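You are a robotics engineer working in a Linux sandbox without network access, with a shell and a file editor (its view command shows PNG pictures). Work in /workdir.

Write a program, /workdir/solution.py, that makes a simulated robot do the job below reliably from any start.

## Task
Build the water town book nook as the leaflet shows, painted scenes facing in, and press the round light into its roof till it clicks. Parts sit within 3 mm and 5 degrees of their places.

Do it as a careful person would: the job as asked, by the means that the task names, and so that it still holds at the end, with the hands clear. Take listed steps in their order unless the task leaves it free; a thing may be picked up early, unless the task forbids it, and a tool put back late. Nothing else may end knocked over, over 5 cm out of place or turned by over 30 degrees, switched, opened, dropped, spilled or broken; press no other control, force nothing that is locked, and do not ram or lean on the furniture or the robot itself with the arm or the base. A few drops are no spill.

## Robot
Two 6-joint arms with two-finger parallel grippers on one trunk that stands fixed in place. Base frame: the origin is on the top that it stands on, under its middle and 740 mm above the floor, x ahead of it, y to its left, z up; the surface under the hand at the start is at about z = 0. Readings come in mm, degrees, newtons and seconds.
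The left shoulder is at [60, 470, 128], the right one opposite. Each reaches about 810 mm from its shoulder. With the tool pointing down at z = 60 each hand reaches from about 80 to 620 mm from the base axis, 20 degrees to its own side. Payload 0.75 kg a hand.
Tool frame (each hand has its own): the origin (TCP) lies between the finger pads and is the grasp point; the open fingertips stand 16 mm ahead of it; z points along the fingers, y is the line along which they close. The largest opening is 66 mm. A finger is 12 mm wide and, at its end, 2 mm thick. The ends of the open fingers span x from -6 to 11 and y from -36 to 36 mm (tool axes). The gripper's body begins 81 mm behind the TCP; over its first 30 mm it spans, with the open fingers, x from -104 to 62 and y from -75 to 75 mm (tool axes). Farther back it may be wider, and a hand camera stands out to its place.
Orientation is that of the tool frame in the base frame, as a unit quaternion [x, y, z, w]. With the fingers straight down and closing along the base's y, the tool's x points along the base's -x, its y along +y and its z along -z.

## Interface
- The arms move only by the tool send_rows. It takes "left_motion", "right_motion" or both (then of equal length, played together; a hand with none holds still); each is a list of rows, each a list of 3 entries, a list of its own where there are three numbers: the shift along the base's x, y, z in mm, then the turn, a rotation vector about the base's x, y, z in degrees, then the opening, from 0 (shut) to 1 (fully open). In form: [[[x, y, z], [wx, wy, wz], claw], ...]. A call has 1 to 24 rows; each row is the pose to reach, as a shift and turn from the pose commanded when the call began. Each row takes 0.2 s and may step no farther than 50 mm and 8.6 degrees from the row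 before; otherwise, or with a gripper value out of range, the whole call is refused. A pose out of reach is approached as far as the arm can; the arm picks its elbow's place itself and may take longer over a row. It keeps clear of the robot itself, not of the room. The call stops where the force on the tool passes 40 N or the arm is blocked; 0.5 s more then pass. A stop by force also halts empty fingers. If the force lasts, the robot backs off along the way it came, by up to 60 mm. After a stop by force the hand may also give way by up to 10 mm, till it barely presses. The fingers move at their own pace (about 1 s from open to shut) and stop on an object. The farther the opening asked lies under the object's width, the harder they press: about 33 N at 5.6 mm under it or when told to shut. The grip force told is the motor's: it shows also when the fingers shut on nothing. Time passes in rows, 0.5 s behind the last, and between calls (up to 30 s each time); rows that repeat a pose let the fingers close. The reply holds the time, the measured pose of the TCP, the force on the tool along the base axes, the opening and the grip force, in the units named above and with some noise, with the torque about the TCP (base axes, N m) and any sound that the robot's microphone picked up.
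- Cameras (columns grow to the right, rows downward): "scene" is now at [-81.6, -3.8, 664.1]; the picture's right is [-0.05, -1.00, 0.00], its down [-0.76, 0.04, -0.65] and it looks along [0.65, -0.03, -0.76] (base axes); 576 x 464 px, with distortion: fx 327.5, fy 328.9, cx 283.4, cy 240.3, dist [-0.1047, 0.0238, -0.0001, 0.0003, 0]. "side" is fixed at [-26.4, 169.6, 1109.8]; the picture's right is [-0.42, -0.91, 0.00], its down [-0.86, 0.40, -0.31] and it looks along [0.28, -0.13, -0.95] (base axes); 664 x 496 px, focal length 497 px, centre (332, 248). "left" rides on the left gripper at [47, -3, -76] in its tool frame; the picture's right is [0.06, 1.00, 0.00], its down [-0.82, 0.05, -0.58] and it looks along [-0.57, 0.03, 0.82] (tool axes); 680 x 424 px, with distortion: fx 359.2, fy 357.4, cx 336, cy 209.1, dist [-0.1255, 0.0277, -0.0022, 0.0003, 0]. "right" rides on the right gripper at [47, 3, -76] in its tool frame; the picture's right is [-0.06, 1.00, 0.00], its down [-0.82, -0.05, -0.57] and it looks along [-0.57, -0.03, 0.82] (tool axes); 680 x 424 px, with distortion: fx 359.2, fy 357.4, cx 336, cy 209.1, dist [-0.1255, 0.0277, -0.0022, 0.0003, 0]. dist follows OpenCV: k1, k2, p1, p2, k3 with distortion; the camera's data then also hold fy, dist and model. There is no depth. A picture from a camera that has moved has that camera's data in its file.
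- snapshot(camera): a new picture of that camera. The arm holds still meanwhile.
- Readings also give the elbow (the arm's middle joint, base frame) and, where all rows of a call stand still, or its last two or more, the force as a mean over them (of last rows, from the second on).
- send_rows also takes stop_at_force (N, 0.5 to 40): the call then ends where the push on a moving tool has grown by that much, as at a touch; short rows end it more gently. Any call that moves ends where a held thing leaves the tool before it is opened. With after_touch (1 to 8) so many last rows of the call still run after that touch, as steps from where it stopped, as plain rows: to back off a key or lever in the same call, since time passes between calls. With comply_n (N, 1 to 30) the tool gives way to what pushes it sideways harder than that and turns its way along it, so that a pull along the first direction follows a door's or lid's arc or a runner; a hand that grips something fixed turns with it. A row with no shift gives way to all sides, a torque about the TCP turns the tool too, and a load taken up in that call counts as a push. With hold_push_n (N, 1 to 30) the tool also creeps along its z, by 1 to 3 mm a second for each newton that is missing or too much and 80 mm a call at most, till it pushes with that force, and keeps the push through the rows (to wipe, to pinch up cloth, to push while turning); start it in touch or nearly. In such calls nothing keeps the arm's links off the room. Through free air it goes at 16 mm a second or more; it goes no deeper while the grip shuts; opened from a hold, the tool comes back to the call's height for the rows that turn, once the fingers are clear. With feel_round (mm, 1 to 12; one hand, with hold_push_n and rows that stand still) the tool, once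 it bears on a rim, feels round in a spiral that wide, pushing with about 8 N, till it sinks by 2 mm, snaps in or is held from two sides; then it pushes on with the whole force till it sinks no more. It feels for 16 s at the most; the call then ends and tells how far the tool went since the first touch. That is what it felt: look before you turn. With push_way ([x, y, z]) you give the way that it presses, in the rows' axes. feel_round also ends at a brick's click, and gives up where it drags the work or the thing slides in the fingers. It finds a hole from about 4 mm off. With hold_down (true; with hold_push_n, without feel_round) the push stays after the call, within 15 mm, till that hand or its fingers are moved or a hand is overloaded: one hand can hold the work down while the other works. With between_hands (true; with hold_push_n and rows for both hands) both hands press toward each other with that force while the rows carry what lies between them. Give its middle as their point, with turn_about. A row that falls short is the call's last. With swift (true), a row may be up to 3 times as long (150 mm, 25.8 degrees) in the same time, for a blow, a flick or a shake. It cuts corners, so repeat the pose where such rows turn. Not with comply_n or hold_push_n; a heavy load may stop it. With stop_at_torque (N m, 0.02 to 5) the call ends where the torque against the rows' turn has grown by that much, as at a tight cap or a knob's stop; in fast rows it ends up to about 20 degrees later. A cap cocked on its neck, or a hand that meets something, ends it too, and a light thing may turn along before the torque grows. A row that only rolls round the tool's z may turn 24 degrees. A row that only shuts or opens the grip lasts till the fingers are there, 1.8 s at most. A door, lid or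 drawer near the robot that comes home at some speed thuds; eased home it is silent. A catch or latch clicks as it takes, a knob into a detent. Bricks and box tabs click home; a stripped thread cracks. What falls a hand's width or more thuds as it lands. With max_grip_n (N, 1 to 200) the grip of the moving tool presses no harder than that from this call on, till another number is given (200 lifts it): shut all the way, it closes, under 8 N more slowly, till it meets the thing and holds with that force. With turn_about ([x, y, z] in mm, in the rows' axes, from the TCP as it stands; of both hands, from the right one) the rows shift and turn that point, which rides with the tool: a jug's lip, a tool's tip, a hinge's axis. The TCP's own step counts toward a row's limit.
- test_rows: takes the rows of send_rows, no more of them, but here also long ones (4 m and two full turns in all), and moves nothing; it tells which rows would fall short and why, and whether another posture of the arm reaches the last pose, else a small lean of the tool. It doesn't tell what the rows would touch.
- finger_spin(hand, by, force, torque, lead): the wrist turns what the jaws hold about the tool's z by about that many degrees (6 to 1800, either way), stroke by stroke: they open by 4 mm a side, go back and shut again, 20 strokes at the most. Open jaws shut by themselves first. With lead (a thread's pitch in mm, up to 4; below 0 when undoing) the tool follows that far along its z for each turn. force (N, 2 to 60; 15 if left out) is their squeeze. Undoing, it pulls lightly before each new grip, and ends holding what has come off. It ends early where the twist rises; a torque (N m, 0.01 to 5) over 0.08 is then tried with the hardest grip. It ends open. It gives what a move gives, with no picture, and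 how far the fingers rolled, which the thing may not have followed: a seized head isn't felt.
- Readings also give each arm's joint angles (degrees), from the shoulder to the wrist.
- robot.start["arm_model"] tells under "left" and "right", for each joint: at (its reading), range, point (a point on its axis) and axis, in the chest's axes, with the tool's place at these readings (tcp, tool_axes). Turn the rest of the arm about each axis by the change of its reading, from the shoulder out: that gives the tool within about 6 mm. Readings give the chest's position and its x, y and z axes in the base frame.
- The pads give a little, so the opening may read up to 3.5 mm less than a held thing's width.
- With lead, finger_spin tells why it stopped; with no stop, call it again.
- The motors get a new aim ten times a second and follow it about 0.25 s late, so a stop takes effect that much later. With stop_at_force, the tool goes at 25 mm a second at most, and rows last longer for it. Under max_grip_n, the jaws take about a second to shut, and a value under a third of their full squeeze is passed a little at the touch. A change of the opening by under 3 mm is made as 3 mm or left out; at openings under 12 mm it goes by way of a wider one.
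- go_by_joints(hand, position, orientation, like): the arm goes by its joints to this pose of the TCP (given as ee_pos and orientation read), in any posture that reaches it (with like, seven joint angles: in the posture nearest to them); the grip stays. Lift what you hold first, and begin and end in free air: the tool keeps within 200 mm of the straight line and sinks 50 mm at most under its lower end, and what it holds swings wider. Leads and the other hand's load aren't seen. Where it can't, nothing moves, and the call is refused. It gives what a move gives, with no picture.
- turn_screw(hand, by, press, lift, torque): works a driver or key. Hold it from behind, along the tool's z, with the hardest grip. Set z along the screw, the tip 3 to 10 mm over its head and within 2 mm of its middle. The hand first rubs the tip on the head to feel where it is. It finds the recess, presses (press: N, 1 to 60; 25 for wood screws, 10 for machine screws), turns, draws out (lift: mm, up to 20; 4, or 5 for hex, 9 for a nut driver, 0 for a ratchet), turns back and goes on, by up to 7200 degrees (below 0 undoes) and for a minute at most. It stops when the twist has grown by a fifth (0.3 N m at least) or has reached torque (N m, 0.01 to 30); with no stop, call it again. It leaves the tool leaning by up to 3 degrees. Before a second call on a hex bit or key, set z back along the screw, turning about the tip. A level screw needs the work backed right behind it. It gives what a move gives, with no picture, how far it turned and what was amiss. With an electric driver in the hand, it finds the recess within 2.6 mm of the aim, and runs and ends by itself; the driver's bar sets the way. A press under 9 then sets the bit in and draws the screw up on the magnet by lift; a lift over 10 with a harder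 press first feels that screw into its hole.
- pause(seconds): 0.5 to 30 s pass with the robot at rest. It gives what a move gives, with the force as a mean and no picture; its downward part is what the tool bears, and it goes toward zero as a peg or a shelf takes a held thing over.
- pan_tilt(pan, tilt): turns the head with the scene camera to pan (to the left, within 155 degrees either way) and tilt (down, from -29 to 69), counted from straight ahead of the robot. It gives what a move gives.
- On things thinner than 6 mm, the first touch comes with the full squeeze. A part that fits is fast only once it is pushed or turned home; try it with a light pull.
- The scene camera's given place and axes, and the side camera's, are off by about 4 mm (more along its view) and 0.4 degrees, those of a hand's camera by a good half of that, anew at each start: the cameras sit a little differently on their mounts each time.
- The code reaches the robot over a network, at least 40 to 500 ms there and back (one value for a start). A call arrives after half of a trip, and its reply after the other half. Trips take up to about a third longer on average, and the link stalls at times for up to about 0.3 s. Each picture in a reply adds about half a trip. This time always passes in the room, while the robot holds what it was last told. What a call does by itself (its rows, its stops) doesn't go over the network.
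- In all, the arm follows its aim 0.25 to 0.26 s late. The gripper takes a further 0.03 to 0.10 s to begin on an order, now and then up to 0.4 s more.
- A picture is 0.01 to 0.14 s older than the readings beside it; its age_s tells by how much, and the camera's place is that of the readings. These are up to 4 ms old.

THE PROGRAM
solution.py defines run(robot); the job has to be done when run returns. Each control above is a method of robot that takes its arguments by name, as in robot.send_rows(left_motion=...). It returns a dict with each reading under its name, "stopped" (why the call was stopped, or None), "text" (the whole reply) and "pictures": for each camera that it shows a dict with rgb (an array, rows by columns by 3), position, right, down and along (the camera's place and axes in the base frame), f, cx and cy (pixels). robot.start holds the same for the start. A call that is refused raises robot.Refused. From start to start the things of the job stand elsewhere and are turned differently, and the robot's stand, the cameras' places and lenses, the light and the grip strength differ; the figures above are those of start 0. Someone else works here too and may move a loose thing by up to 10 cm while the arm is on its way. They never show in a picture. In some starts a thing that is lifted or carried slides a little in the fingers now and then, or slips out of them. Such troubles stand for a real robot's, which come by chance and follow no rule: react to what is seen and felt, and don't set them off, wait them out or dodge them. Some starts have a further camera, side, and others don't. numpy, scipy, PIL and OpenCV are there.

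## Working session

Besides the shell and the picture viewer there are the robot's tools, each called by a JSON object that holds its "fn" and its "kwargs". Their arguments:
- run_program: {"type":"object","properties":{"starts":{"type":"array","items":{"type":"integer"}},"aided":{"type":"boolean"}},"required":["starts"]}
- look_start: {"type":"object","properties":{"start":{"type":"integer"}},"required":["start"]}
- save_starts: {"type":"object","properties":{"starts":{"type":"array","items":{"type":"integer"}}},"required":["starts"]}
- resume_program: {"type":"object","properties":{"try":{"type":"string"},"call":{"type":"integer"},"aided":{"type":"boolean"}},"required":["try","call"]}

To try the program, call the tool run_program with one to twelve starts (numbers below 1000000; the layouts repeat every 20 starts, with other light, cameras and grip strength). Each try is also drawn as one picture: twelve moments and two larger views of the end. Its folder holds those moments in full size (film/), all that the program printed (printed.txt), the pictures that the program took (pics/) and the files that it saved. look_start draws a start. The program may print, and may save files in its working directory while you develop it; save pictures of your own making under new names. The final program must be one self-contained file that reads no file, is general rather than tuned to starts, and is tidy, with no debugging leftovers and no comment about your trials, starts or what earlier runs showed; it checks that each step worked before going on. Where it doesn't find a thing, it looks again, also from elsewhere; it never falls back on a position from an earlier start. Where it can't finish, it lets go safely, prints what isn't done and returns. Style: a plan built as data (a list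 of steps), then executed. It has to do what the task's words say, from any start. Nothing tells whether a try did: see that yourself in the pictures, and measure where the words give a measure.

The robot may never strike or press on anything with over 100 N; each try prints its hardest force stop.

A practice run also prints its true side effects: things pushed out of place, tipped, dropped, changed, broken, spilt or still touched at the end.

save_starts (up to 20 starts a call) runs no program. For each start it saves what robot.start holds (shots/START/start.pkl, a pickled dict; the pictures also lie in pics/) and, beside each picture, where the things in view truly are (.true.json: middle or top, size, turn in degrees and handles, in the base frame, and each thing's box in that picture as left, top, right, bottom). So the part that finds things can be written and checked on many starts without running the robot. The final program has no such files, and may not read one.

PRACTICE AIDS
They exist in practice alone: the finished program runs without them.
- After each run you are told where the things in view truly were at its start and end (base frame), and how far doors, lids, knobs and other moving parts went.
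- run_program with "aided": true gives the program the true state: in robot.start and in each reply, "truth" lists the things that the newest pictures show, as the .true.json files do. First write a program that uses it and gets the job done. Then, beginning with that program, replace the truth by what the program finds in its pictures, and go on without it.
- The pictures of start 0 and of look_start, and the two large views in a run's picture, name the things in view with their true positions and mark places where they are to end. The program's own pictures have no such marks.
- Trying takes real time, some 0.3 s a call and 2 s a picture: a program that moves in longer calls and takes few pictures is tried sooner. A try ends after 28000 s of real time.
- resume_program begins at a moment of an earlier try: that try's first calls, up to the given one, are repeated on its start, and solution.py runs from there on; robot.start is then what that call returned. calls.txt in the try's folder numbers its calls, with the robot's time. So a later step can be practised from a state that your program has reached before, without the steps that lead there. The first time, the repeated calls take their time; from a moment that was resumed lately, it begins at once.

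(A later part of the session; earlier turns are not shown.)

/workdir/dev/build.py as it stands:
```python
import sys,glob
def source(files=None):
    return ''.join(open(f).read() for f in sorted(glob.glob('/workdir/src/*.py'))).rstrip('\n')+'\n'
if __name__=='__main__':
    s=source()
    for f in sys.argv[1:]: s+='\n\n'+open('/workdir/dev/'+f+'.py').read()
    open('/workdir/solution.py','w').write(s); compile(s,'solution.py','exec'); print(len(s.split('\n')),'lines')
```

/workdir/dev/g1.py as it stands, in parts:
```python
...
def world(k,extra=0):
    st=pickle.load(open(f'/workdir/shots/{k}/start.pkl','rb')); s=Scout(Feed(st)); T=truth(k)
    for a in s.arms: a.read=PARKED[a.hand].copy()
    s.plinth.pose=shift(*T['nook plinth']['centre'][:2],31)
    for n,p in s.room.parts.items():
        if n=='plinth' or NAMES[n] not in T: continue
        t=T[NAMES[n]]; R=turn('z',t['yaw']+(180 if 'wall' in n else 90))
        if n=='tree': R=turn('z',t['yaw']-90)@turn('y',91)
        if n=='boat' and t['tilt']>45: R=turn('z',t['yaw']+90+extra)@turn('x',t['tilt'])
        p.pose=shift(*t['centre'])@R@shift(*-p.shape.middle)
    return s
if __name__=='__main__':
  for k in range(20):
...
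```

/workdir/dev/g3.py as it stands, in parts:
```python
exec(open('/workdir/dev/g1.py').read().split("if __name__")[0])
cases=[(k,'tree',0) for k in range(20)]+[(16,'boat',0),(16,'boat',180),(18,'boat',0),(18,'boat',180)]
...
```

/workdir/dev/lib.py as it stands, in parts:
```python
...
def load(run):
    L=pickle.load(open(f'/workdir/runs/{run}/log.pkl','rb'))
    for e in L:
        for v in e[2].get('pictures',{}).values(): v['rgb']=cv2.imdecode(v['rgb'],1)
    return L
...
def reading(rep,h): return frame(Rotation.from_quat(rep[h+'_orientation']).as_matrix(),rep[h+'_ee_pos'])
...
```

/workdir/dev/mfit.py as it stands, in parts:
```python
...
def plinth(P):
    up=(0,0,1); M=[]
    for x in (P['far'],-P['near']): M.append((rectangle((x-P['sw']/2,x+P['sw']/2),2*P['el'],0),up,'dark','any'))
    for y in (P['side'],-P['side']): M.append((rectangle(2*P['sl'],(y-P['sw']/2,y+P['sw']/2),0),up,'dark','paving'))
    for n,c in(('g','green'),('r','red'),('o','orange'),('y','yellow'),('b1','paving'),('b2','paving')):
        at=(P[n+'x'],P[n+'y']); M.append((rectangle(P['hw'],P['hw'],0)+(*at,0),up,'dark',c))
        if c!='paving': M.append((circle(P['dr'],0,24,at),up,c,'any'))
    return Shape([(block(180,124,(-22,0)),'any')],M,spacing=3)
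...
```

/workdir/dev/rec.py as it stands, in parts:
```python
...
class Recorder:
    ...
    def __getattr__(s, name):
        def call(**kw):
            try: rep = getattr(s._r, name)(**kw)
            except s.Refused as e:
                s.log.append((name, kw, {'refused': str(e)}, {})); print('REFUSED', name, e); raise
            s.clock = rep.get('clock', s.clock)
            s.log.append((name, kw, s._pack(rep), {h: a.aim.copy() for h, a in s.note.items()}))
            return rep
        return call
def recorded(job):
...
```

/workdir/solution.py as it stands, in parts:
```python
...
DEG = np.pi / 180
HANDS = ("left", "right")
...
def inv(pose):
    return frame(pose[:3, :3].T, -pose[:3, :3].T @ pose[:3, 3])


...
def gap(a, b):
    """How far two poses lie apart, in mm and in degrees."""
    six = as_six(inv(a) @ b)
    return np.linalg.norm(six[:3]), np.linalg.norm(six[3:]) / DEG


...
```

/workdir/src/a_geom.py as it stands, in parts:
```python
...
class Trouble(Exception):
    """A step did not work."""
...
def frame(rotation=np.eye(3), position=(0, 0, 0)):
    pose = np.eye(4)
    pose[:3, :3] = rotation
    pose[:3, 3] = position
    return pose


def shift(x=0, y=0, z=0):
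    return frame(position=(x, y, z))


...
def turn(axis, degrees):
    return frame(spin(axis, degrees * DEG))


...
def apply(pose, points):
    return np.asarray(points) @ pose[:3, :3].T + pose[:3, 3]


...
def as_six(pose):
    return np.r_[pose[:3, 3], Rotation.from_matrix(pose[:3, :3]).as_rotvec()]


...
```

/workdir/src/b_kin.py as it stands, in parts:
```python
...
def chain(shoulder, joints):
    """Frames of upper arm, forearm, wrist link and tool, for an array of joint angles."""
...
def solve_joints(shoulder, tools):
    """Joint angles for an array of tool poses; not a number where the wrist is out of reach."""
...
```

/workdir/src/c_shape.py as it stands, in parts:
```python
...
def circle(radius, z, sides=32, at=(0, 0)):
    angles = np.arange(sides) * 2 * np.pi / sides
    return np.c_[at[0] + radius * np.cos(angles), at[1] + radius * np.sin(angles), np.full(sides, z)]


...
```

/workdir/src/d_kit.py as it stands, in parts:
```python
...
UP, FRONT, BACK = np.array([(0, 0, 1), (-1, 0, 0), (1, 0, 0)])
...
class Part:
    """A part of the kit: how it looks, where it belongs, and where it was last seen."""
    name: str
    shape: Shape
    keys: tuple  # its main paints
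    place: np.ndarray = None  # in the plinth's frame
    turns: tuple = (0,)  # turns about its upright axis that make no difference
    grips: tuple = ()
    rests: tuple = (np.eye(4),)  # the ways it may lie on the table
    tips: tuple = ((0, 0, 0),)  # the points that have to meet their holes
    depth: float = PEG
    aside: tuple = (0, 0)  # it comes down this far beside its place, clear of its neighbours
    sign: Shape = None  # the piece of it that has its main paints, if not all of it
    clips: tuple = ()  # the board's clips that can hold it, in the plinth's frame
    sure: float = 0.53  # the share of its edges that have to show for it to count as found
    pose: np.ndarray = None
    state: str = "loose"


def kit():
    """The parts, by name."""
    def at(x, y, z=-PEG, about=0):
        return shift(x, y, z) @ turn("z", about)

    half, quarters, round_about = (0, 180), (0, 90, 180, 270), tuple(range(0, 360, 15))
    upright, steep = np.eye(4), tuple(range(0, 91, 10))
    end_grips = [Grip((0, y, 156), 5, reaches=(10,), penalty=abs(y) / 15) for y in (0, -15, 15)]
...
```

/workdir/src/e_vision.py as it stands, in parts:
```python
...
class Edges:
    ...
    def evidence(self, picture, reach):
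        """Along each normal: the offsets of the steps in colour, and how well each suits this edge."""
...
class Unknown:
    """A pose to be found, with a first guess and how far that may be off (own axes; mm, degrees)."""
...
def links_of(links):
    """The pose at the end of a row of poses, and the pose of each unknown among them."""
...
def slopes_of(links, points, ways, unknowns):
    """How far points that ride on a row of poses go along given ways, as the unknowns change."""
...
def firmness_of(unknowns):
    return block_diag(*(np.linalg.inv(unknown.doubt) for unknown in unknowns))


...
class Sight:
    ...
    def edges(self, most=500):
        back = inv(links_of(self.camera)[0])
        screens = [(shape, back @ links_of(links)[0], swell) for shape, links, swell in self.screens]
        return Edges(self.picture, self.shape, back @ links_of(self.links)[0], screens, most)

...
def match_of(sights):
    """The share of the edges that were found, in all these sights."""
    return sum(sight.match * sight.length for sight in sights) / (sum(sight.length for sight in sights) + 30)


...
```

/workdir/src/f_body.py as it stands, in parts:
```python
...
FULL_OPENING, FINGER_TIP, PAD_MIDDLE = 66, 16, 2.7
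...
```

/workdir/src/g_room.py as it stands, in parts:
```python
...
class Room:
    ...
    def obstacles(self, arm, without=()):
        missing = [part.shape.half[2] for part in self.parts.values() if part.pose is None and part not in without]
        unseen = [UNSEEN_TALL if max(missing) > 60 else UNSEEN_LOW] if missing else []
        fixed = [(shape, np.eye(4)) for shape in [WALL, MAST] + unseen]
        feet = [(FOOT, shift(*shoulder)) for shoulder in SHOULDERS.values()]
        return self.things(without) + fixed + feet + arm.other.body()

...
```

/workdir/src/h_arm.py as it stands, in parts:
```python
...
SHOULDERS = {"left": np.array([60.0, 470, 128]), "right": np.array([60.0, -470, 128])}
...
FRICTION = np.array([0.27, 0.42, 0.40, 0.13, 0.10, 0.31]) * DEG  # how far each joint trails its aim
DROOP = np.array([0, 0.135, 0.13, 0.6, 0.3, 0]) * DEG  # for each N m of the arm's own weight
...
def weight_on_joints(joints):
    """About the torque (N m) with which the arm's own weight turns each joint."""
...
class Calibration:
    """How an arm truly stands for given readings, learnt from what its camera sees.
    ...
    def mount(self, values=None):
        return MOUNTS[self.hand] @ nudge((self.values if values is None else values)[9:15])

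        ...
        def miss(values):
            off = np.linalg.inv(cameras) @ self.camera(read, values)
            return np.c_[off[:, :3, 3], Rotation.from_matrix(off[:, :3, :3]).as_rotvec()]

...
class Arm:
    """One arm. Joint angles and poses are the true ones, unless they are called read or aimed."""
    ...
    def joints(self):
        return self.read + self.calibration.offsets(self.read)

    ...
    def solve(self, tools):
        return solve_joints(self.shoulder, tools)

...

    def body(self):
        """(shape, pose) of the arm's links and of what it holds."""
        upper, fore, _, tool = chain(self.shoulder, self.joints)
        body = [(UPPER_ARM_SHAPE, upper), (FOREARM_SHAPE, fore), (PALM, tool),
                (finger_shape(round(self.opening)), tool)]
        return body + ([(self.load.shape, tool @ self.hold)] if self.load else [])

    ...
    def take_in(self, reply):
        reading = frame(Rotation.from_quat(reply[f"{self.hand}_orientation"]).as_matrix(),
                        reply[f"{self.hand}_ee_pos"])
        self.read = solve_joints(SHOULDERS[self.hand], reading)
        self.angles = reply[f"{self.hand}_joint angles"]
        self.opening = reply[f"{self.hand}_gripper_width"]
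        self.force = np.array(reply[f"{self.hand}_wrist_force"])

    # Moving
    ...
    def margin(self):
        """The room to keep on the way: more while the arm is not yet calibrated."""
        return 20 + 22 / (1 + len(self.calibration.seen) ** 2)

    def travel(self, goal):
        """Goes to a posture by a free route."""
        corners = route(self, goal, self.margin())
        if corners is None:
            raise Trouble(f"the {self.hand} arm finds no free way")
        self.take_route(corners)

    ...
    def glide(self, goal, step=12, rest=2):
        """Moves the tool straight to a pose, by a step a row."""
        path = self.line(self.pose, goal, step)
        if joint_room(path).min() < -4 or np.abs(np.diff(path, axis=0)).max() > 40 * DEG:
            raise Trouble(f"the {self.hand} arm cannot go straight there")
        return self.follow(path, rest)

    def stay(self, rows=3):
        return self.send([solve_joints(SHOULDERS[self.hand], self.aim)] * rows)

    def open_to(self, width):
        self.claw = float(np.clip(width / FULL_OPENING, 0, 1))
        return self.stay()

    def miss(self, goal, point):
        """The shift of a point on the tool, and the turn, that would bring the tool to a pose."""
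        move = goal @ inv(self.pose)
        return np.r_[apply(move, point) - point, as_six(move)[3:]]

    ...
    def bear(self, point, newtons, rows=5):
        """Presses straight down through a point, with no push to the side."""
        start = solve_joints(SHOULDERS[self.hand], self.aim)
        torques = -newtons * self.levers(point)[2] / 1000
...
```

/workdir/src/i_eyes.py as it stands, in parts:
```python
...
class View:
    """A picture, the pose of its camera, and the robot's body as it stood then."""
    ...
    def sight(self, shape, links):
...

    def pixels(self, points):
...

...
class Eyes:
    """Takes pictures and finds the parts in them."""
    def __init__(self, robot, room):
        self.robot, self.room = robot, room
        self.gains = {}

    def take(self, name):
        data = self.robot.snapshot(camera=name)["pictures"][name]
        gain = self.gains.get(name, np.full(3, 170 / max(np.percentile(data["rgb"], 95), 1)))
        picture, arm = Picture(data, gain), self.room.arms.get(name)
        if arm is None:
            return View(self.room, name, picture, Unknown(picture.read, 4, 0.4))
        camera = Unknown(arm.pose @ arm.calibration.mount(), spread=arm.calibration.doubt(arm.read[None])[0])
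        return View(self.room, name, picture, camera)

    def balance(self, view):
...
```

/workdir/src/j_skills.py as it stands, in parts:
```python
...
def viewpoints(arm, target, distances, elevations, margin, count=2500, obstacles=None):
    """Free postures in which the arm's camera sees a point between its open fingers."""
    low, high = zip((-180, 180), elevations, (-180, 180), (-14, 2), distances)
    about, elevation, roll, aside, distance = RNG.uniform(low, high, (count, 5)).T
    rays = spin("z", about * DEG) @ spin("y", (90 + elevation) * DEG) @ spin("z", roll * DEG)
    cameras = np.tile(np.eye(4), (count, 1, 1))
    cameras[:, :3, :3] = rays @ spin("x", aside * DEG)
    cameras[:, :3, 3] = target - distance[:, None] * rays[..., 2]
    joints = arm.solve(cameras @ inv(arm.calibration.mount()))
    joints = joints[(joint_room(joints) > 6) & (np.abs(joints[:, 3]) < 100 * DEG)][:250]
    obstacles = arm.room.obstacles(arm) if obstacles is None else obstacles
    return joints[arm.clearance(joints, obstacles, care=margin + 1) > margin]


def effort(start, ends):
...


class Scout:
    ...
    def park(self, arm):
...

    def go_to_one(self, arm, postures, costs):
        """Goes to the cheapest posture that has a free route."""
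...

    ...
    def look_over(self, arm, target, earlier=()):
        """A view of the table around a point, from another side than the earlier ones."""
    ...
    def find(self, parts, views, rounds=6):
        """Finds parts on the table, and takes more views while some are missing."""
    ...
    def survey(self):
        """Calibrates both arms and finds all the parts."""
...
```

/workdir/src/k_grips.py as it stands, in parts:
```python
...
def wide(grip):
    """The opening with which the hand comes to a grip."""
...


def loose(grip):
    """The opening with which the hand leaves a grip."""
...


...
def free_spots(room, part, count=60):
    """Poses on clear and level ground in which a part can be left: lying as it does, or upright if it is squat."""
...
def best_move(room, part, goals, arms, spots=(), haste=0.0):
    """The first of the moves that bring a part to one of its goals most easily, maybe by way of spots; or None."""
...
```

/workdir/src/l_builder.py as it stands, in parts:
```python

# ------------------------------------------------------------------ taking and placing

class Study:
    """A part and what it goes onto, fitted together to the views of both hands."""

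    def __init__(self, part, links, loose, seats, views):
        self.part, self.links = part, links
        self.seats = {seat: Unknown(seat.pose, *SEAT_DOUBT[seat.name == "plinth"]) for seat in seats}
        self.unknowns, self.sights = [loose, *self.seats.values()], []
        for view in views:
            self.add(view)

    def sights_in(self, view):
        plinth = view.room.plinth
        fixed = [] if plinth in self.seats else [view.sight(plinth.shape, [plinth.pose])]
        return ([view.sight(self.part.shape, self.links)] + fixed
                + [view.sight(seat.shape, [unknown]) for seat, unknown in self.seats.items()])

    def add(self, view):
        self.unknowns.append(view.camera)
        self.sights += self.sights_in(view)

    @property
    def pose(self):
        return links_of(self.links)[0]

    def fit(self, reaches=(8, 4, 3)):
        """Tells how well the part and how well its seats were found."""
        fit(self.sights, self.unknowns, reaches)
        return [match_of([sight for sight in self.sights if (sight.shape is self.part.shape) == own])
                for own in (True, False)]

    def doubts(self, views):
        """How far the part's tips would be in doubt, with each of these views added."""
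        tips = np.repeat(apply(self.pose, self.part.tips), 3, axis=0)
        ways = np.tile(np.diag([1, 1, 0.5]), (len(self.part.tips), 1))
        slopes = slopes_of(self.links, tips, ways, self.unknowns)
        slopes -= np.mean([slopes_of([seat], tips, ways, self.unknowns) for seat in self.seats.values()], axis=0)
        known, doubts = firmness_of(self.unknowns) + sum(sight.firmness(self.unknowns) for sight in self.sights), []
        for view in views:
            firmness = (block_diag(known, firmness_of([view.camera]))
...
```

```bash
cd /workdir && python - <<'E'
p='src/h_arm.py'; s=open(p).read()
s=s.replace('''    def body(self):
        """(shape, pose) of the arm's links and of what it holds."""
        upper, fore, _, tool = chain(self.shoulder, self.joints)
''','''    def body(self, joints=None):
        """(shape, pose) of the arm's links and of what it holds."""
        upper, fore, _, tool = chain(self.shoulder, self.joints if joints is None else joints)
''')
s=s.replace('''    def stay(self, rows=3):''','''    def wait(self, seconds=0.5):
        reply = self.robot.pause(seconds=seconds)
        for arm in self.room.arms.values():
            arm.take_in(reply)

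    def stay(self, rows=3):''')
s=s.replace('''        self.force = np.array(reply[f"{self.hand}_wrist_force"])
''','''        self.force = np.array(reply[f"{self.hand}_wrist_force"])
''')
open(p,'w').write(s)
p='src/i_eyes.py'; s=open(p).read()
s=s.replace("        self.gains = {}\n","        self.gains, self.latest = {}, {}\n")
s=s.replace('''        if arm is None:
            return View(self.room, name, picture, Unknown(picture.read, 4, 0.4))
        camera = Unknown(arm.pose @ arm.calibration.mount(), spread=arm.calibration.doubt(arm.read[None])[0])
        return View(self.room, name, picture, camera)
''','''        self.latest[name] = picture
        if arm is None:
            return View(self.room, name, picture, Unknown(picture.read, 4, 0.4))
        return self.imagine(arm, arm.joints[None])[0]

    def imagine(self, arm, postures):
        """Views from some postures of an arm, all with its latest picture."""
        cameras, doubts = arm.tool(postures) @ arm.calibration.mount(), arm.calibration.doubt(postures)
        return [View(self.room, arm.hand, self.latest[arm.hand], Unknown(camera, spread=doubt))
                for camera, doubt in zip(cameras, doubts)]
''')
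open(p,'w').write(s)

open('src/l_builder.py','w').write('''

# ------------------------------------------------------------------ taking and placing

class Study:
    """A part and the parts that it goes onto, fitted together to the views of both hands."""

    def __init__(self, room, part, links, seats, views):
        self.plinth, self.part, self.links, self.views = room.plinth, part, links, views
        self.seats = {seat: Unknown(seat.pose, 1, 1) for seat in seats}
        self.unknowns = list(dict.fromkeys([link for link in links if isinstance(link, Unknown)]
                                           + list(self.seats.values()) + [view.camera for view in views]))
        self.sights = [sight for view in views for sight in self.sights_in(view)]

    def sights_in(self, view):
        return ([view.sight(self.part.shape, self.links), view.sight(self.plinth.shape, [self.plinth.pose])]
                + [view.sight(seat.shape, [unknown]) for seat, unknown in self.seats.items()])

    @property
    def pose(self):
        return links_of(self.links)[0]

    def fit(self, reaches=(9, 4, 3)):
        """Tells whether the part and what it goes onto were found."""
        fit(self.sights, self.unknowns, reaches)
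        self.matches = [match_of([sight for sight in self.sights if (sight.shape is self.part.shape) == own])
                        for own in (True, False)]
        return min(self.matches) > 0.45

    def doubts(self, views):
        """How far the part's tips would be in doubt, with each of these views added."""
        tips = np.repeat(apply(self.pose, self.part.tips), 3, axis=0)
        ways = np.tile(np.diag([1, 1, 0.5]), (len(self.part.tips), 1))
        slopes = slopes_of(self.links, tips, ways, self.unknowns)
        for seat in self.seats.values():
            slopes -= slopes_of([seat], tips, ways, self.unknowns) / len(self.seats)
        known, doubts = firmness_of(self.unknowns) + sum(sight.firmness(self.unknowns) for sight in self.sights), []
        for view in views:
            firmness = (block_diag(known, firmness_of([view.camera]))
                        + sum(sight.firmness(self.unknowns + [view.camera]) for sight in self.sights_in(view)))
            doubts.append(np.trace(slopes @ np.linalg.inv(firmness)[:-6, :-6] @ slopes.T) / len(self.part.tips))
        return np.sqrt(doubts)

    def goal(self):
        """Where the part belongs, turned as it nearly is, and shifted as far as its seats are off their places."""
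        goal = min(self.part.goals(self.plinth), key=lambda goal: gap(goal, self.pose)[1])
        point = apply(goal, self.part.tip)
        places = [apply(unknown.pose @ inv(self.plinth.pose @ seat.place), point) for seat, unknown in self.seats.items()]
        return shift(*np.mean(places or [point], axis=0) - point) @ goal


class Builder(Scout):
    """Takes the parts and puts them in their places."""

    def locate(self, part, views, mm=5, degrees=5):
        """Finds a part near where it was, as the hand whose views these are will meet it."""
        best = (0.0, None)
        lying = abs(part.pose[2, 2]) < 0.5 and len(part.rests) > 3
        for roll in (0, 30, 60) if lying else (0,):
            middle = apply(part.pose, part.shape.middle)
            unknown = Unknown(shift(*middle), (mm, mm, 2.5), degrees)
            links = [unknown, shift(*-middle) @ part.pose @ turn("z", roll)]
            sights = [view.sight(part.shape, links) for view in views]
            fit(sights, [unknown], (24, 12, 5, 3) if mm > 2 else (8, 4, 3))
            best = max(best, (match_of(sights), links_of(links)[0]), key=lambda one: one[0])
        self.match = best[0]
        if best[0] > 0.45:
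            part.pose = best[1]
        return best[0] > 0.45

    def find_again(self, arm, part):
        around, part.pose, views = apply(part.pose, part.shape.middle) * (1, 1, 0), None, []
        for _ in range(3):
            with contextlib.suppress(Trouble):
                views.append(self.look_over(arm, around, views))
        self.find([part], views)
        if part.pose is None:
            raise Trouble(f"the {part.name} is not to be found")

    def plan_move(self, part):
        goals = part.goals(self.plinth)[::1 + len(part.turns) // 10]
        for arm in self.arms:
            self.park(arm)
        move = best_move(self.room, part, goals, self.arms)
        for count in (50, 150):
            if move is None or move.cost > 5 + count // 100 * 9:
                move = best_move(self.room, part, goals, self.arms, free_spots(self.room, part, count))
        if move is None:
            raise Trouble(f"no hand can take the {part.name} where it lies")
        return move

    def come_to(self, part):
        """Brings an open hand before a part. Returns the move to be made."""
        for _ in range(4):
            move = self.plan_move(part)
            arm = move.arm
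            arm.claw = wide(move.grip) / FULL_OPENING
            arm.travel(arm.solve(part.pose @ move.tool @ APPROACH[-1]))
            far, before = self.eyes.take(arm.hand), part.pose
            if not self.locate(part, [far]):
                self.find_again(arm, part)
                continue
            if move.final:
                move = best_move(self.room, part, part.goals(self.plinth)[::1 + len(part.turns) // 10], [arm], haste=0.02)
            else:
                part.pose = min((part.pose @ turn("z", roll) for roll in range(-60, 1, 30)), key=lambda pose: gap(pose, before)[1])
            if move and np.all(np.less(gap(arm.pose, part.pose @ move.tool @ APPROACH[-1]), (16, 17))):
                return move, far
        raise Trouble(f"the hand does not get to the {part.name}")

    def take(self, part):
        """Takes a part and lifts it. Returns the move that it was taken for."""
        move, far = self.come_to(part)
        arm, weights = move.arm, np.array([1, 1, 1, 30, 30, 30])
        arm.glide(part.pose @ move.tool @ APPROACH[2])
        arm.wait()
        near = self.eyes.take(arm.hand)
        grasp = part.pose @ move.tool
        before = part.pose
        if not self.locate(part, [far, near], 2, 2):
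            raise Trouble(f"the {part.name} is not where it was")
        part.pose = min((part.pose @ turn("z", roll) for roll in range(-60, 1, 30)), key=lambda pose: gap(pose, before)[1])
        grasp = part.pose @ move.tool
        arm.settle(grasp @ APPROACH[1], np.zeros(3), weights, 1.5, 3)
        arm.settle(grasp, np.zeros(3), weights, 0.8, 4)
        arm.open_to(0)
        arm.stay()
        if not -5 < arm.opening - move.grip.width < 3 or arm.opening < 1:
            raise Trouble(f"the fingers have missed the {part.name}")
        arm.load, arm.hold, part.state = part, inv(arm.pose) @ part.pose, "held"
        arm.glide(shift(z=LIFT) @ arm.pose, 6)
        return move

    def study_load(self, arm, seats, views):
        slip = Unknown(np.eye(4), (2, 1, 2), (2, 4, 2))
        return Study(self.room, arm.load, views[0].tool + [slip, arm.hold], seats, views)

    def post_helper(self, arm, seats, goal):
        """Brings the other hand's camera to where it sees best how the held part meets its place."""
        helper, part, tool = arm.other, arm.load, goal @ inv(arm.hold)
        later = [thing for pose in (tool, tool @ APPROACH[-1]) for thing in arm.body(arm.solve(pose))]
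        helper.open_to(FULL_OPENING)
        target = apply(goal, part.tip) + (part.depth + part.shape.radius / 5) * UP
        postures = viewpoints(helper, target, (130 + part.shape.radius / 2, 300), (10, 65), helper.margin() + 3, 6000,
                              self.room.obstacles(helper) + later)[:70]
        study = self.study_load(arm, seats, self.eyes.imagine(arm, arm.joints[None]))
        self.doubts = study.doubts(self.eyes.imagine(helper, postures))
        self.go_to_one(helper, postures, 3 * np.log(self.doubts) + effort(helper.joints, postures) / 1000)

    def sight_load(self, arm, seats):
        """Measures how the held part stands. Returns where it has to go."""
        arm.wait()
        study = self.study_load(arm, seats, [self.eyes.take(one.hand) for one in (arm, arm.other)])
        self.study = study
        if not study.fit():
            raise Trouble(f"the cameras do not make out the held {arm.load.name}")
        arm.hold = inv(arm.pose) @ study.pose
        return study.goal()

    def insert(self, arm, step, goal):
        """Brings the held part over its place and presses it home."""
        part, seats = arm.load, [self.room.parts[name] for name in step.onto]
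        aside = self.plinth.pose[:3, :2] @ part.aside
        weights = np.r_[1, 1, 0.5, np.full(3, max(30, 0.6 * part.shape.radius))]

        def tool(height, share=0.0):
            return shift(*share * aside + (part.depth + height) * UP) @ goal @ inv(arm.hold)

        def settle(height, share=0.0, within=0.5, tries=6):
            arm.settle(tool(height, share), apply(arm.hold, part.tip), weights, within, tries)

        def height():
            return apply(arm.pose @ arm.hold, part.tip)[2] - apply(goal, part.tip)[2] - part.depth

        arm.travel(arm.solve(tool(16, 1)))
        self.post_helper(arm, seats, goal)
        goal = self.sight_load(arm, seats)
        settle(8, 1, 1.2)
        if any(aside):
            settle(5, 0.3, 1)
        for _ in range(3):
            settle(4, 0.08)
            goal = self.sight_load(arm, seats)
            settle(2, 0.06)
            settle(-5, tries=2)
            if height() < -3:
                break
            settle(6, 0.3, 1.5)
        else:
            raise Trouble(f"the {part.name} does not go in")
        settle(-part.depth, within=1, tries=2)
        arm.bear(apply(arm.pose @ arm.hold, part.tip), step.force)
        arm.bear(apply(arm.pose @ arm.hold, part.tip), 0)
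        return goal

    def let_go(self, arm, opening):
        part = arm.load
        part.pose, part.state, arm.load = arm.pose @ arm.hold, "loose", None
        arm.open_to(opening)
        arm.glide(arm.pose @ APPROACH[-1], 7)

    def lay_down(self, arm, target):
        """Leaves the held part on a free spot."""
        part = arm.load
        arm.travel(arm.solve(shift(z=25) @ target @ inv(arm.hold)))
        weights = np.array([0.3, 0.3, 1, 50, 50, 20])
        for height in (6, -1.5):
            arm.settle(shift(z=height) @ target @ inv(arm.hold), np.zeros(3), weights, 1.2, 2)

    def check(self, arm, part, step):
        """Looks whether a part sits in its place."""
        arm.wait()
        place = Unknown(np.eye(4), (1.5, 1.5, 4), 2)
        study = Study(self.room, part, [part.pose, place], [self.room.parts[name] for name in step.onto],
                      [self.eyes.take(one.hand) for one in (arm, arm.other)])
        self.study = study
        found = study.fit()
        if found:
            part.pose = study.pose
        goal = study.goal()
        self.off = as_six(inv(goal) @ study.pose)
        return found and gap(goal @ shift(*part.shape.middle), study.pose @ shift(*part.shape.middle))[0] < 2.5

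    def do(self, step):
        part = self.room.parts[step.part]
        for _ in range(4):
            move = self.take(part)
            if move.final:
                self.insert(move.arm, step, move.target)
                self.let_go(move.arm, loose(move.grip))
                if self.check(move.arm, part, step):
                    part.state = "placed"
                return
            self.lay_down(move.arm, move.target)
            self.let_go(move.arm, wide(move.grip))
''')
open('src/m_plan.py','w').write('''

# ------------------------------------------------------------------ the plan

@dataclass
class Step:
    part: str
    onto: tuple = ()  # what it rests on, if not the plinth
    force: float = 15  # newtons, to press it home


PLAN = [
    Step("tree"),
    Step("pagoda"),
    Step("bridge"),
    Step("boat"),
    Step("lamp"),
    Step("sky"),
    Step("green wall"),
    Step("red wall"),
    Step("gate"),
    Step("beam", onto=("green wall", "red wall")),
    Step("roof", onto=("sky", "green wall", "red wall", "gate")),
    Step("light", onto=("roof",), force=25),
]
''')
p='src/d_kit.py'; s=open(p).read()
s=s.replace('''    state: str = "loose"

''','''    state: str = "loose"

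    @property
    def tip(self):
        return np.mean(self.tips, axis=0)

    def goals(self, plinth):
        return [plinth.pose @ self.place @ turn("z", about) for about in self.turns]

''')
open(p,'w').write(s)
E
cat > dev/trace.py <<'E'
# dev-only tracing: overlays and short notes
def _closeup(sights, centre, span, box=330):
    s0 = sights[0]; p = s0.picture; im = np.ascontiguousarray((255 * np.clip(p.rgb / 255., 0, 1) ** .7).astype(np.uint8)[:, :, ::-1])
    cam = links_of(s0.camera)[0]; q = apply(inv(cam), centre); c = p.pixels(q); z = box / (span * p.focal / np.linalg.norm(q))
    f = -1 if cam[2, 1] > 0 else 1
    M = np.array([[f * z, 0, box / 2 - f * z * c[0]], [0, f * z, box / 2 - f * z * c[1]]]); out = cv2.warpAffine(im, M, (box, box), flags=cv2.INTER_CUBIC)
    for s in sights:
        e = s.edges(1500)
        if not len(e): continue
        o, st = e.evidence(p, 3); good = (st * np.exp(-.5 * o**2)).max(1)
        for u, g in zip(e.pixels @ M[:, :2].T + M[:, 2], good): cv2.circle(out, (int(round(u[0])), int(round(u[1]))), 0, (0, 255, 0) if g > .25 else (255, 0, 255), -1)
    return out
TR = {'n': 0, 'log': open('trace.txt', 'w'), 'b': None}
def note(*a, loud=False):
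    b = TR['b']; t = ' '.join(str(x) for x in a)
    TR['log'].write('%4d %6.1f %s\n' % (len(b.robot.log), b.robot.clock, t)); TR['log'].flush()
    if loud: print(t)
def _wrap(cls, name, after=None, before=None):
    f = getattr(cls, name)
    def g(self, *a, **k):
        if before: before(self, *a, **k)
        try: r = f(self, *a, **k)
        except Trouble as e:
            if not getattr(e, 'noted', 0): note('TROUBLE in', name, e, loud=True); e.noted = 1
            raise
        if after: after(self, r, *a, **k)
        return r
    setattr(cls, name, g)
def _six(s): return '%s %s' % (s[:3].round(1), (s[3:] / DEG).round(1))
def _save(ims, label):
    TR['n'] += 1; im = np.hstack(ims); cv2.putText(im, '%d %s' % (TR['n'], label), (3, 14), 0, .45, (0, 255, 255), 1); cv2.imwrite('o%03d.jpg' % TR['n'], im)
def _study(st, r, *a, **k):
    part = st.part; centre = (apply(st.pose, part.tip) + apply(st.pose, part.shape.middle)) / 2
    _save([_closeup([s for s in st.sights if s.picture is v.picture], centre, 60 + 1.7 * part.shape.radius) for v in st.views], '%s %.2f %.2f' % (part.name, *st.matches))
    g = st.goal(); note('  study o%d' % TR['n'], np.round(st.matches, 2), 'tip off', (apply(st.pose, part.tip) - apply(g, part.tip)).round(1), (as_six(st.pose @ inv(g))[3:] / DEG).round(1),
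         'slip', [_six(as_six(u.pose)) for u in st.links if isinstance(u, Unknown)][-1], 'cam', [np.linalg.norm(as_six(inv(v.camera.guess) @ v.camera.pose)[:3]).round(1).item() for v in st.views])
def _locate(b, r, part, views, *a, **k):
    v = views[-1]; _save([_closeup([v.sight(part.shape, [part.pose])], apply(part.pose, part.shape.middle), 40 + 2 * part.shape.radius)], '%s %.2f' % (part.name, b.match))
    note('  locate o%d' % TR['n'], r, round(b.match, 2), _six(as_six(inv(TR['p']) @ part.pose)))
_wrap(Study, 'fit', _study)
_wrap(Builder, 'locate', _locate, lambda b, part, *a, **k: TR.update(p=part.pose))
_wrap(Arm, 'steer', lambda a, r, goal, point, w: note('    steer', a.hand[0], _six(TR['m']), '->', _six(a.miss(goal, apply(a.pose, TR['pt']))), 'F', a.force, r.get('sound') or ''),
      lambda a, goal, point, w: TR.update(m=a.miss(goal, point), pt=apply(inv(a.pose), point)))
_wrap(Arm, 'bear', lambda a, r, point, n, **k: note('    bear', n, 'moved', (apply(a.pose, TR['pt']) - point).round(1), _six(as_six(inv(TR['p0']) @ a.pose)), 'F', a.force, 'w', a.opening, r.get('sound') or ''),
      lambda a, point, n, **k: TR.update(pt=apply(inv(a.pose), point), p0=a.pose))
_wrap(Arm, 'open_to', lambda a, r, w: note('    open', a.hand[0], w, '->', a.opening))
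_wrap(Builder, 'plan_move', lambda b, m, part: note('move', part.name, m.arm.hand, 'cost %.1f' % m.cost, 'lean', round(np.arccos(-m.tool[2, 2]) / DEG), 'final' if m.final else m.target[:3, 3].round()))
_wrap(Builder, 'post_helper', lambda b, r, *a: note('  helper doubts', np.sort(b.doubts)[[0, len(b.doubts) // 2, -1]], len(b.doubts)))
_wrap(Builder, 'check', lambda b, r, arm, part, step: note('CHECK', part.name, r, _six(b.off), loud=not r))
_wrap(Scout, 'find', lambda b, r, parts, views, **k: note('found', len(views), 'views; missing', [p.name for p in parts if p.pose is None]))
for _n in ('take', 'insert', 'let_go', 'lay_down', 'come_to', 'find_again'): _wrap(Builder, _n, None, lambda *a, _n=_n, **k: note(' ', _n))
def save_state(b, name):
    pickle.dump({'calls': len(b.robot.log) - 1, 'gains': b.eyes.gains, 'parts': {n: (p.pose, p.state) for n, p in b.room.parts.items()},
                 'arms': {a.hand: dict(cal=(a.calibration.values, a.calibration.spread, a.calibration.seen, a.calibration.mount_seen), aim=a.aim, way=a.way, trim=a.trim, claw=a.claw) for a in b.arms}}, open('state_%s.pkl' % name.replace(' ', '_'), 'wb'))
E
cat > dev/e2.py <<'E'
@recorded
def run(robot):
    b = Builder(robot); robot.note = b.room.arms; TR['b'] = b
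    b.survey()
    for step in PLAN:
        save_state(b, step.part)
        b.do(step)
E
python dev/build.py rec trace e2 && grep -n "sound" -r runs/007_start0/calls.txt | head -3; python - <<'E'
import pickle
L=pickle.load(open('/workdir/runs/007_start0/log.pkl','rb'))
print([k for k in L[3][2]]); print(L[3][2]['text'][:900])
E
```

```text
2010 lines
['stopped', 'text', 'clock', 'left_ee_pos', 'left_orientation', 'left_wrist_force', 'left_torque', 'left_gripper_width', 'left_grip_force', 'left_joint angles', 'left_elbow', 'right_ee_pos', 'right_orientation', 'right_wrist_force', 'right_torque', 'right_gripper_width', 'right_grip_force', 'right_joint angles', 'right_elbow', 'chest position', 'chest axes', 'head pan, tilt', 'truth', 'pictures']
clock: 5.3
left_ee_pos: [333.4, 430.2, 310.0]
left_orientation: [0.066, 0.976, -0.017, 0.206]
left_wrist_force: [3.8, -2.5, 4.7]
left_torque: [-0.08, 0.14, 0.05]
left_gripper_width: 66.0
left_grip_force: 0.1
left_joint angles: [8.2, -29.3, 0.0, 105.1, 0.1, 80.5, 0.4]
left_elbow: [-34.0, 484.0, 418.9]
right_ee_pos: [338.3, -93.8, 221.6]
right_orientation: [-0.003, 1.0, -0.012, -0.009]
right_wrist_force: [1.3, 1.0, 3.5]
right_torque: [-0.07, 0.09, -0.01]
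right_gripper_width: 66.0
right_grip_force: 0.1
right_joint angles: [53.5, 24.2, 0.0, 57.3, 0.0, 100.2, 53.0]
right_elbow: [165.9, -327.0, 376.8]
chest position: [0.2, 0.0, 127.9]
chest axes: [[1.0, 0.0, 0.0], [0.0, 1.0, 0.0], [0.0, 0.0, 1.0]]
head pan, tilt: [-2.7, 49.3]
```

```bash
cd /workdir && python - <<'E'
p='dev/rec.py'; s=open(p).read()
s=s.replace("            s.clock = rep.get('clock', s.clock)\n","""            s.clock = rep.get('clock', s.clock)
            odd = {k: v for k, v in rep.items() if v and not k.startswith(('left_', 'right_', 'chest', 'head')) and k not in ('text', 'clock', 'truth', 'pictures')}
            if odd and 'note' in globals(): note('    REPLY', name, odd)
""")
open(p,'w').write(s)
E
cat > dev/mock.py <<'E'
# kinematic mock: no vision, perfect joints. usage: mock.py layouts...
exec(open('/workdir/dev/g1.py').read().split("if __name__")[0])
import traceback
class Mock:
    class Refused(Exception): pass
    def __init__(s,k):
        s.start=pickle.load(open(f'/workdir/shots/{k}/start.pkl','rb')); s.rep=dict(s.start,stopped=None); s.clock=0; s.calls=0; s.pics=0
        s.aim={h:reading(s.start,h) for h in HANDS}; s.log=[]
    def put(s,h):
        q=solve_joints(SHOULDERS[h],s.aim[h]); a=s.b.room.arms[h]
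        if np.isnan(q).any(): print('OUT OF REACH',h); raise SystemExit
        P=chain(SHOULDERS[h],q+DROOP*weight_on_joints(q)-FRICTION*a.way)[3]
        s.rep[h+'_ee_pos']=P[:3,3]; s.rep[h+'_orientation']=Rotation.from_matrix(P[:3,:3]).as_quat()
    def send_rows(s,**kw):
        s.calls+=1
        for h in HANDS:
            if h+'_motion' in kw:
                rows=kw[h+'_motion']; d,w,c=rows[-1]; A=s.aim[h]; s.clock+=.2*len(rows)+.8
                s.aim[h]=frame(Rotation.from_rotvec(w,degrees=True).as_matrix()@A[:3,:3],A[:3,3]+d); s.put(h)
                s.rep[h+'_gripper_width']=max(66*c,s.width if c==0 else 0)
        return s.rep
    def go_by_joints(s,hand,position,orientation,like=None): s.aim[hand]=frame(Rotation.from_quat(orientation).as_matrix(),position); s.put(hand); return s.rep
    def pause(s,seconds): s.clock+=seconds; return s.rep
    def pan_tilt(s,**k): return s.rep
    def snapshot(s,camera): s.pics+=1; return {'pictures':{camera:s.start['pictures'][camera]}}
def fit(sights,unknowns,reaches=0):
    for s in sights: s.match,s.length=.9,500
Eyes.orient=lambda s,v: (setattr(v.camera,'spread',Calibration.NOISE),True)[1]
Eyes.balance=lambda s,v: None
_pm=Builder.come_to
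def pm(b,part):
    r=_pm(b,part); m=r[0]; b.robot.width=m.grip.width; print(' %s:%s%d%s'%(part.name[:3],m.arm.hand[0],round(np.arccos(-m.tool[2,2])/DEG),'' if m.final else '>'),end=''); return r
Builder.come_to=pm
_ph=Builder.post_helper
def ph(b,*a): _ph(b,*a); print('(%.2f/%d)'%(b.doubts.min(),len(b.doubts)),end='',flush=True)
Builder.post_helper=ph
Arm.bear=lambda *a,**k:{}
for k in map(int,sys.argv[1:]):
    W=world(k).room.parts; rob=Mock(k); b=Builder(rob); rob.b=b; t=time.time(); print(k,end='')
    Eyes.search=lambda s,part,views:(.9,W[part.name].pose if W[part.name].pose is not None else shift(355,397,3))
    try:
        b.survey()
        for step in PLAN:
            try: b.do(step)
            except Trouble as e:
                print(' !!',step.part,e); p=b.room.parts[step.part]; p.pose=p.goals(b.plinth)[0]; p.state='placed'
                for a in b.arms: a.load=None
    except Exception: print(traceback.format_exc()[-900:])
    print(' | clock',round(rob.clock),'calls',rob.calls,'pics',rob.pics,'cpu',round(time.time()-t))
E
export OMP_NUM_THREADS=1 OPENBLAS_NUM_THREADS=1; python dev/mock.py 4 > /tmp/a 2>&1 & python dev/mock.py 3 > /tmp/b 2>&1; wait; cat /tmp/a /tmp/b
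```

```text
4 tre:l60(0.64/52) pag:l10(0.33/19) bri:r10(0.48/18) boa:l0(0.40/19) lam:l0(0.35/15) sky:l10(0.43/70) gre:l0(0.36/43) red:r20(0.54/10) gat:l10(0.48/23) bea:r20(1.05/70) roo:r30(1.83/70) lig:l10(0.25/60) | clock 878 calls 329 pics 115 cpu 21
3 tre:l100> tre:l50(0.44/40) pag:l20(0.30/33) bri:r10(0.49/10) boa:l0(0.40/15) lam:l10(0.30/23) sky:l30(0.56/70) gre:l10(0.35/25) red:r10(0.47/13) gat:l10(0.49/38) bea:r10(1.12/52) roo:r10(1.53/70) lig:l20(0.23/70) | clock 905 calls 339 pics 117 cpu 21
```

```bash
cd /workdir && sed -i 's/< 100 \* DEG)\]\[:250\]/< 100 * DEG)][:count \/\/ 10]/' src/j_skills.py && python dev/build.py rec trace e2
```

```text
2012 lines
```

{"fn": "run_program", "kwargs": {"starts": [3,4,19], "aided": true}}

```text
start 3: the program ran to its end; ended at 378 s after 165 calls; force stops 0; side effects: nook pagoda is still touched; picture: runs/008_start3/film.png
truly, at the start (base frame, mm): red pagoda middle [408.0, 68.0, 59.0], turned 61.0 degrees; willow tree middle [368.0, 255.0, 27.0], turned 36.0 degrees; lamp post middle [255.0, 100.0, 48.0], turned -90.0 degrees; canal boat middle [164.0, 79.0, 19.0], turned 176.0 degrees; arched bridge middle [287.0, -195.0, 32.0], turned -105.0 degrees; night sky panel middle [475.0, 100.0, 91.0], turned -90.0 degrees; moon gate panel middle [475.0, 250.0, 91.0], turned -90.0 degrees; green side wall middle [350.0, 350.0, 91.0], turned -90.0 degrees; red side wall middle [360.0, -420.0, 91.0], turned 90.0 degrees; lantern beam middle [451.0, -225.0, 31.0], turned -88.0 degrees; nook roof middle [330.0, -325.0, 23.0], turned -90.0 degrees; round light middle [394.0, 183.0, 22.0], turned -70.0 degrees; nook plinth middle [320.0, -35.0, 20.0], turned -90.0 degrees; nook kit board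 middle [360.0, -35.0, 28.0], turned -90.0 degrees; book nook leaflet middle [625.0, -235.0, 133.0], turned -90.0 degrees
truly, at the end (base frame, mm): red pagoda middle [374.0, -68.0, 86.0], turned -1.0 degrees; willow tree middle [366.0, -8.0, 65.0], turned 87.0 degrees; lamp post middle [255.0, 100.0, 48.0], turned -90.0 degrees; canal boat middle [164.0, 79.0, 19.0], turned 176.0 degrees; arched bridge middle [287.0, -195.0, 32.0], turned -105.0 degrees; night sky panel middle [475.0, 100.0, 91.0], turned -90.0 degrees; moon gate panel middle [475.0, 250.0, 91.0], turned -90.0 degrees; green side wall middle [350.0, 350.0, 91.0], turned -90.0 degrees; red side wall middle [360.0, -420.0, 91.0], turned 90.0 degrees; lantern beam middle [451.0, -225.0, 31.0], turned -88.0 degrees; nook roof middle [330.0, -325.0, 23.0], turned -90.0 degrees; round light middle [394.0, 183.0, 22.0], turned -70.0 degrees; nook plinth middle [319.0, -34.0, 20.0], turned -90.0 degrees; nook kit board middle [360.0, -35.0, 28.0], turned -90.0 degrees; book nook leaflet middle [625.0, -235.0, 133.0], turned -90.0 degrees
  r = _umath_linalg.det(a, signature=signature)
^^^^^^^^^^^^^^^^^^^^^^^^^^^^^^^^^^
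  File "solution.py", line 1974, in g
    if after: after(self, r, *a, **k)
              ~~~~~^^^^^^^^^^^^^^^^^^
  File "solution.py", line 1990, in <lambda>
    _wrap(Arm, 'steer', lambda a, r, goal, point, w: note('    steer', a.hand[0], _six(TR['m']), '->', _six(a.miss(goal, apply(a.pose, TR['pt']))), 'F', a.force, r.get('sound') or ''),
                                                                                                            ~~~~~~^^^^^^^^^^^^^^^^^^^^^^^^^^^^^^^
  File "solution.py", line 1202, in miss
    return np.r_[apply(move, point) - point, as_six(move)[3:]]
                                             ~~~~~~^^^^^^
  File "solution.py", line 76, in as_six
    return np.r_[pose[:3, 3], Rotation.from_matrix(pose[:3, :3]).as_rotvec()]
                              ~~~~~~~~~~~~~~~~~~~~^^^^^^^^^^^^^^
  File "scipy/spatial/transform/_rotation.pyx", line 1159, in scipy.spatial.transform._rotation.Rotation.from_matrix
    u, s, vh = gufunc(a, signature=signature)
               ~~~~~~^^^^^^^^^^^^^^^^^^^^^^^^
    raise LinAlgError("SVD did not converge")
numpy.linalg.LinAlgError: SVD did not converge

calls 166 clock 377.5 cpu 39

start 4: the program ran to its end; ended at 253 s after 88 calls; force stops 0; side effects: nook willow is still touched; picture: runs/008_start4/film.png
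truly, at the start (base frame, mm): red pagoda middle [300.0, 402.0, 59.0], turned -81.0 degrees; willow tree middle [605.0, 204.0, 18.0], turned 175.0 degrees; lamp post middle [255.0, 200.0, 48.0], turned -90.0 degrees; canal boat middle [264.0, 303.0, 28.0], turned -109.0 degrees; arched bridge middle [223.0, -94.0, 28.0], turned -175.0 degrees; night sky panel middle [475.0, 200.0, 91.0], turned -90.0 degrees; moon gate panel middle [475.0, 350.0, 91.0], turned -90.0 degrees; green side wall middle [350.0, 450.0, 91.0], turned -90.0 degrees; red side wall middle [360.0, -320.0, 91.0], turned 90.0 degrees; lantern beam middle [361.0, -364.0, 22.0], turned 3.0 degrees; nook roof middle [393.0, -191.0, 23.0], turned -61.0 degrees; round light middle [412.0, 396.0, 22.0], turned 170.0 degrees; nook plinth middle [320.0, 65.0, 20.0], turned -90.0 degrees; nook kit board middle [360.0, 65.0, 28.0], turned -90.0 degrees; book nook leaflet middle [625.0, -135.0, 133.0], turned -90.0 degrees
truly, at the end (base frame, mm): red pagoda middle [300.0, 402.0, 59.0], turned -81.0 degrees; willow tree middle [367.0, 92.0, 89.0], turned 70.0 degrees; lamp post middle [255.0, 200.0, 48.0], turned -90.0 degrees; canal boat middle [264.0, 303.0, 28.0], turned -109.0 degrees; arched bridge middle [223.0, -94.0, 28.0], turned -175.0 degrees; night sky panel middle [475.0, 200.0, 91.0], turned -90.0 degrees; moon gate panel middle [475.0, 350.0, 91.0], turned -90.0 degrees; green side wall middle [350.0, 450.0, 91.0], turned -90.0 degrees; red side wall middle [360.0, -320.0, 91.0], turned 90.0 degrees; lantern beam middle [361.0, -364.0, 22.0], turned 3.0 degrees; nook roof middle [393.0, -191.0, 23.0], turned -61.0 degrees; round light middle [412.0, 396.0, 22.0], turned 170.0 degrees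; nook plinth middle [320.0, 65.0, 20.0], turned -90.0 degrees; nook kit board middle [360.0, 65.0, 28.0], turned -90.0 degrees; book nook leaflet middle [625.0, -135.0, 133.0], turned -90.0 degrees
TROUBLE in insert the cameras do not make out the held tree
Traceback (most recent call last):
  File "solution.py", line 1943, in run
    try: job(rec)
         ~~~^^^^^
  File "solution.py", line 2011, in run
    b.do(step)
    ~~~~^^^^^^
  File "solution.py", line 1885, in do
    self.insert(move.arm, step, move.target)
    ~~~~~~~~~~~^^^^^^^^^^^^^^^^^^^^^^^^^^^^^
  File "solution.py", line 1970, in g
    try: r = f(self, *a, **k)
             ~^^^^^^^^^^^^^^^
  File "solution.py", line 1833, in insert
    goal = self.sight_load(arm, seats)
  File "solution.py", line 1812, in sight_load
    raise Trouble(f"the cameras do not make out the held {arm.load.name}")
<run_path>.Trouble: the cameras do not make out the held tree

calls 89 clock 252.4 cpu 40

start 19: the program ran to its end; ended at 346 s after 93 calls; force stops 0; side effects: none; picture: runs/008_start19/film.png
truly, at the start (base frame, mm): red pagoda middle [399.0, 95.0, 59.0], turned 70.0 degrees; willow tree middle [399.0, 162.0, 27.0], turned -78.0 degrees; lamp post middle [255.0, 100.0, 48.0], turned -90.0 degrees; canal boat middle [227.0, 206.0, 28.0], turned -141.0 degrees; arched bridge middle [286.0, -151.0, 32.0], turned 75.0 degrees; night sky panel middle [475.0, 100.0, 91.0], turned -90.0 degrees; moon gate panel middle [475.0, 250.0, 91.0], turned -90.0 degrees; green side wall middle [350.0, 350.0, 91.0], turned -90.0 degrees; red side wall middle [360.0, -420.0, 91.0], turned 90.0 degrees; lantern beam middle [442.0, -131.0, 31.0], turned -177.0 degrees; nook roof middle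 [330.0, -325.0, 23.0], turned -90.0 degrees; round light middle [477.0, 393.0, 20.0], turned -151.0 degrees; nook plinth middle [320.0, -35.0, 20.0], turned -90.0 degrees; nook kit board middle [360.0, -35.0, 28.0], turned -90.0 degrees; book nook leaflet middle [625.0, -235.0, 133.0], turned -90.0 degrees
truly, at the end (base frame, mm): red pagoda middle [399.0, 95.0, 59.0], turned 70.0 degrees; willow tree middle [399.0, 162.0, 27.0], turned -78.0 degrees; lamp post middle [255.0, 100.0, 48.0], turned -90.0 degrees; canal boat middle [227.0, 206.0, 28.0], turned -141.0 degrees; arched bridge middle [286.0, -151.0, 32.0], turned 75.0 degrees; night sky panel middle [475.0, 100.0, 91.0], turned -90.0 degrees; moon gate panel middle [475.0, 250.0, 91.0], turned -90.0 degrees; green side wall middle [350.0, 350.0, 91.0], turned -90.0 degrees; red side wall middle [360.0, -420.0, 91.0], turned 90.0 degrees; lantern beam middle [442.0, -131.0, 31.0], turned -177.0 degrees; nook roof middle [330.0, -325.0, 23.0], turned -90.0 degrees; round light middle [477.0, 393.0, 20.0], turned -151.0 degrees; book nook leaflet middle [625.0, -235.0, 133.0], turned -90.0 degrees
TROUBLE in plan_move no hand can take the tree where it lies
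Traceback (most recent call last):
  File "solution.py", line 1943, in run
    try: job(rec)
         ~~~^^^^^
  File "solution.py", line 2011, in run
    b.do(step)
    ~~~~^^^^^^
  File "solution.py", line 1883, in do
    move = self.take(part)
  File "solution.py", line 1970, in g
    try: r = f(self, *a, **k)
             ~^^^^^^^^^^^^^^^
  File "solution.py", line 1769, in take
    move, far = self.come_to(part)
                ~~~~~~~~~~~~^^^^^^
  File "solution.py", line 1970, in g
    try: r = f(self, *a, **k)
             ~^^^^^^^^^^^^^^^
  File "solution.py", line 1751, in come_to
    move = self.plan_move(part)
  File "solution.py", line 1970, in g
    try: r = f(self, *a, **k)
             ~^^^^^^^^^^^^^^^
  File "solution.py", line 1745, in plan_move
    raise Trouble(f"no hand can take the {part.name} where it lies")
<run_path>.Trouble: no hand can take the tree where it lies

calls 94 clock 345.8 cpu 103
```

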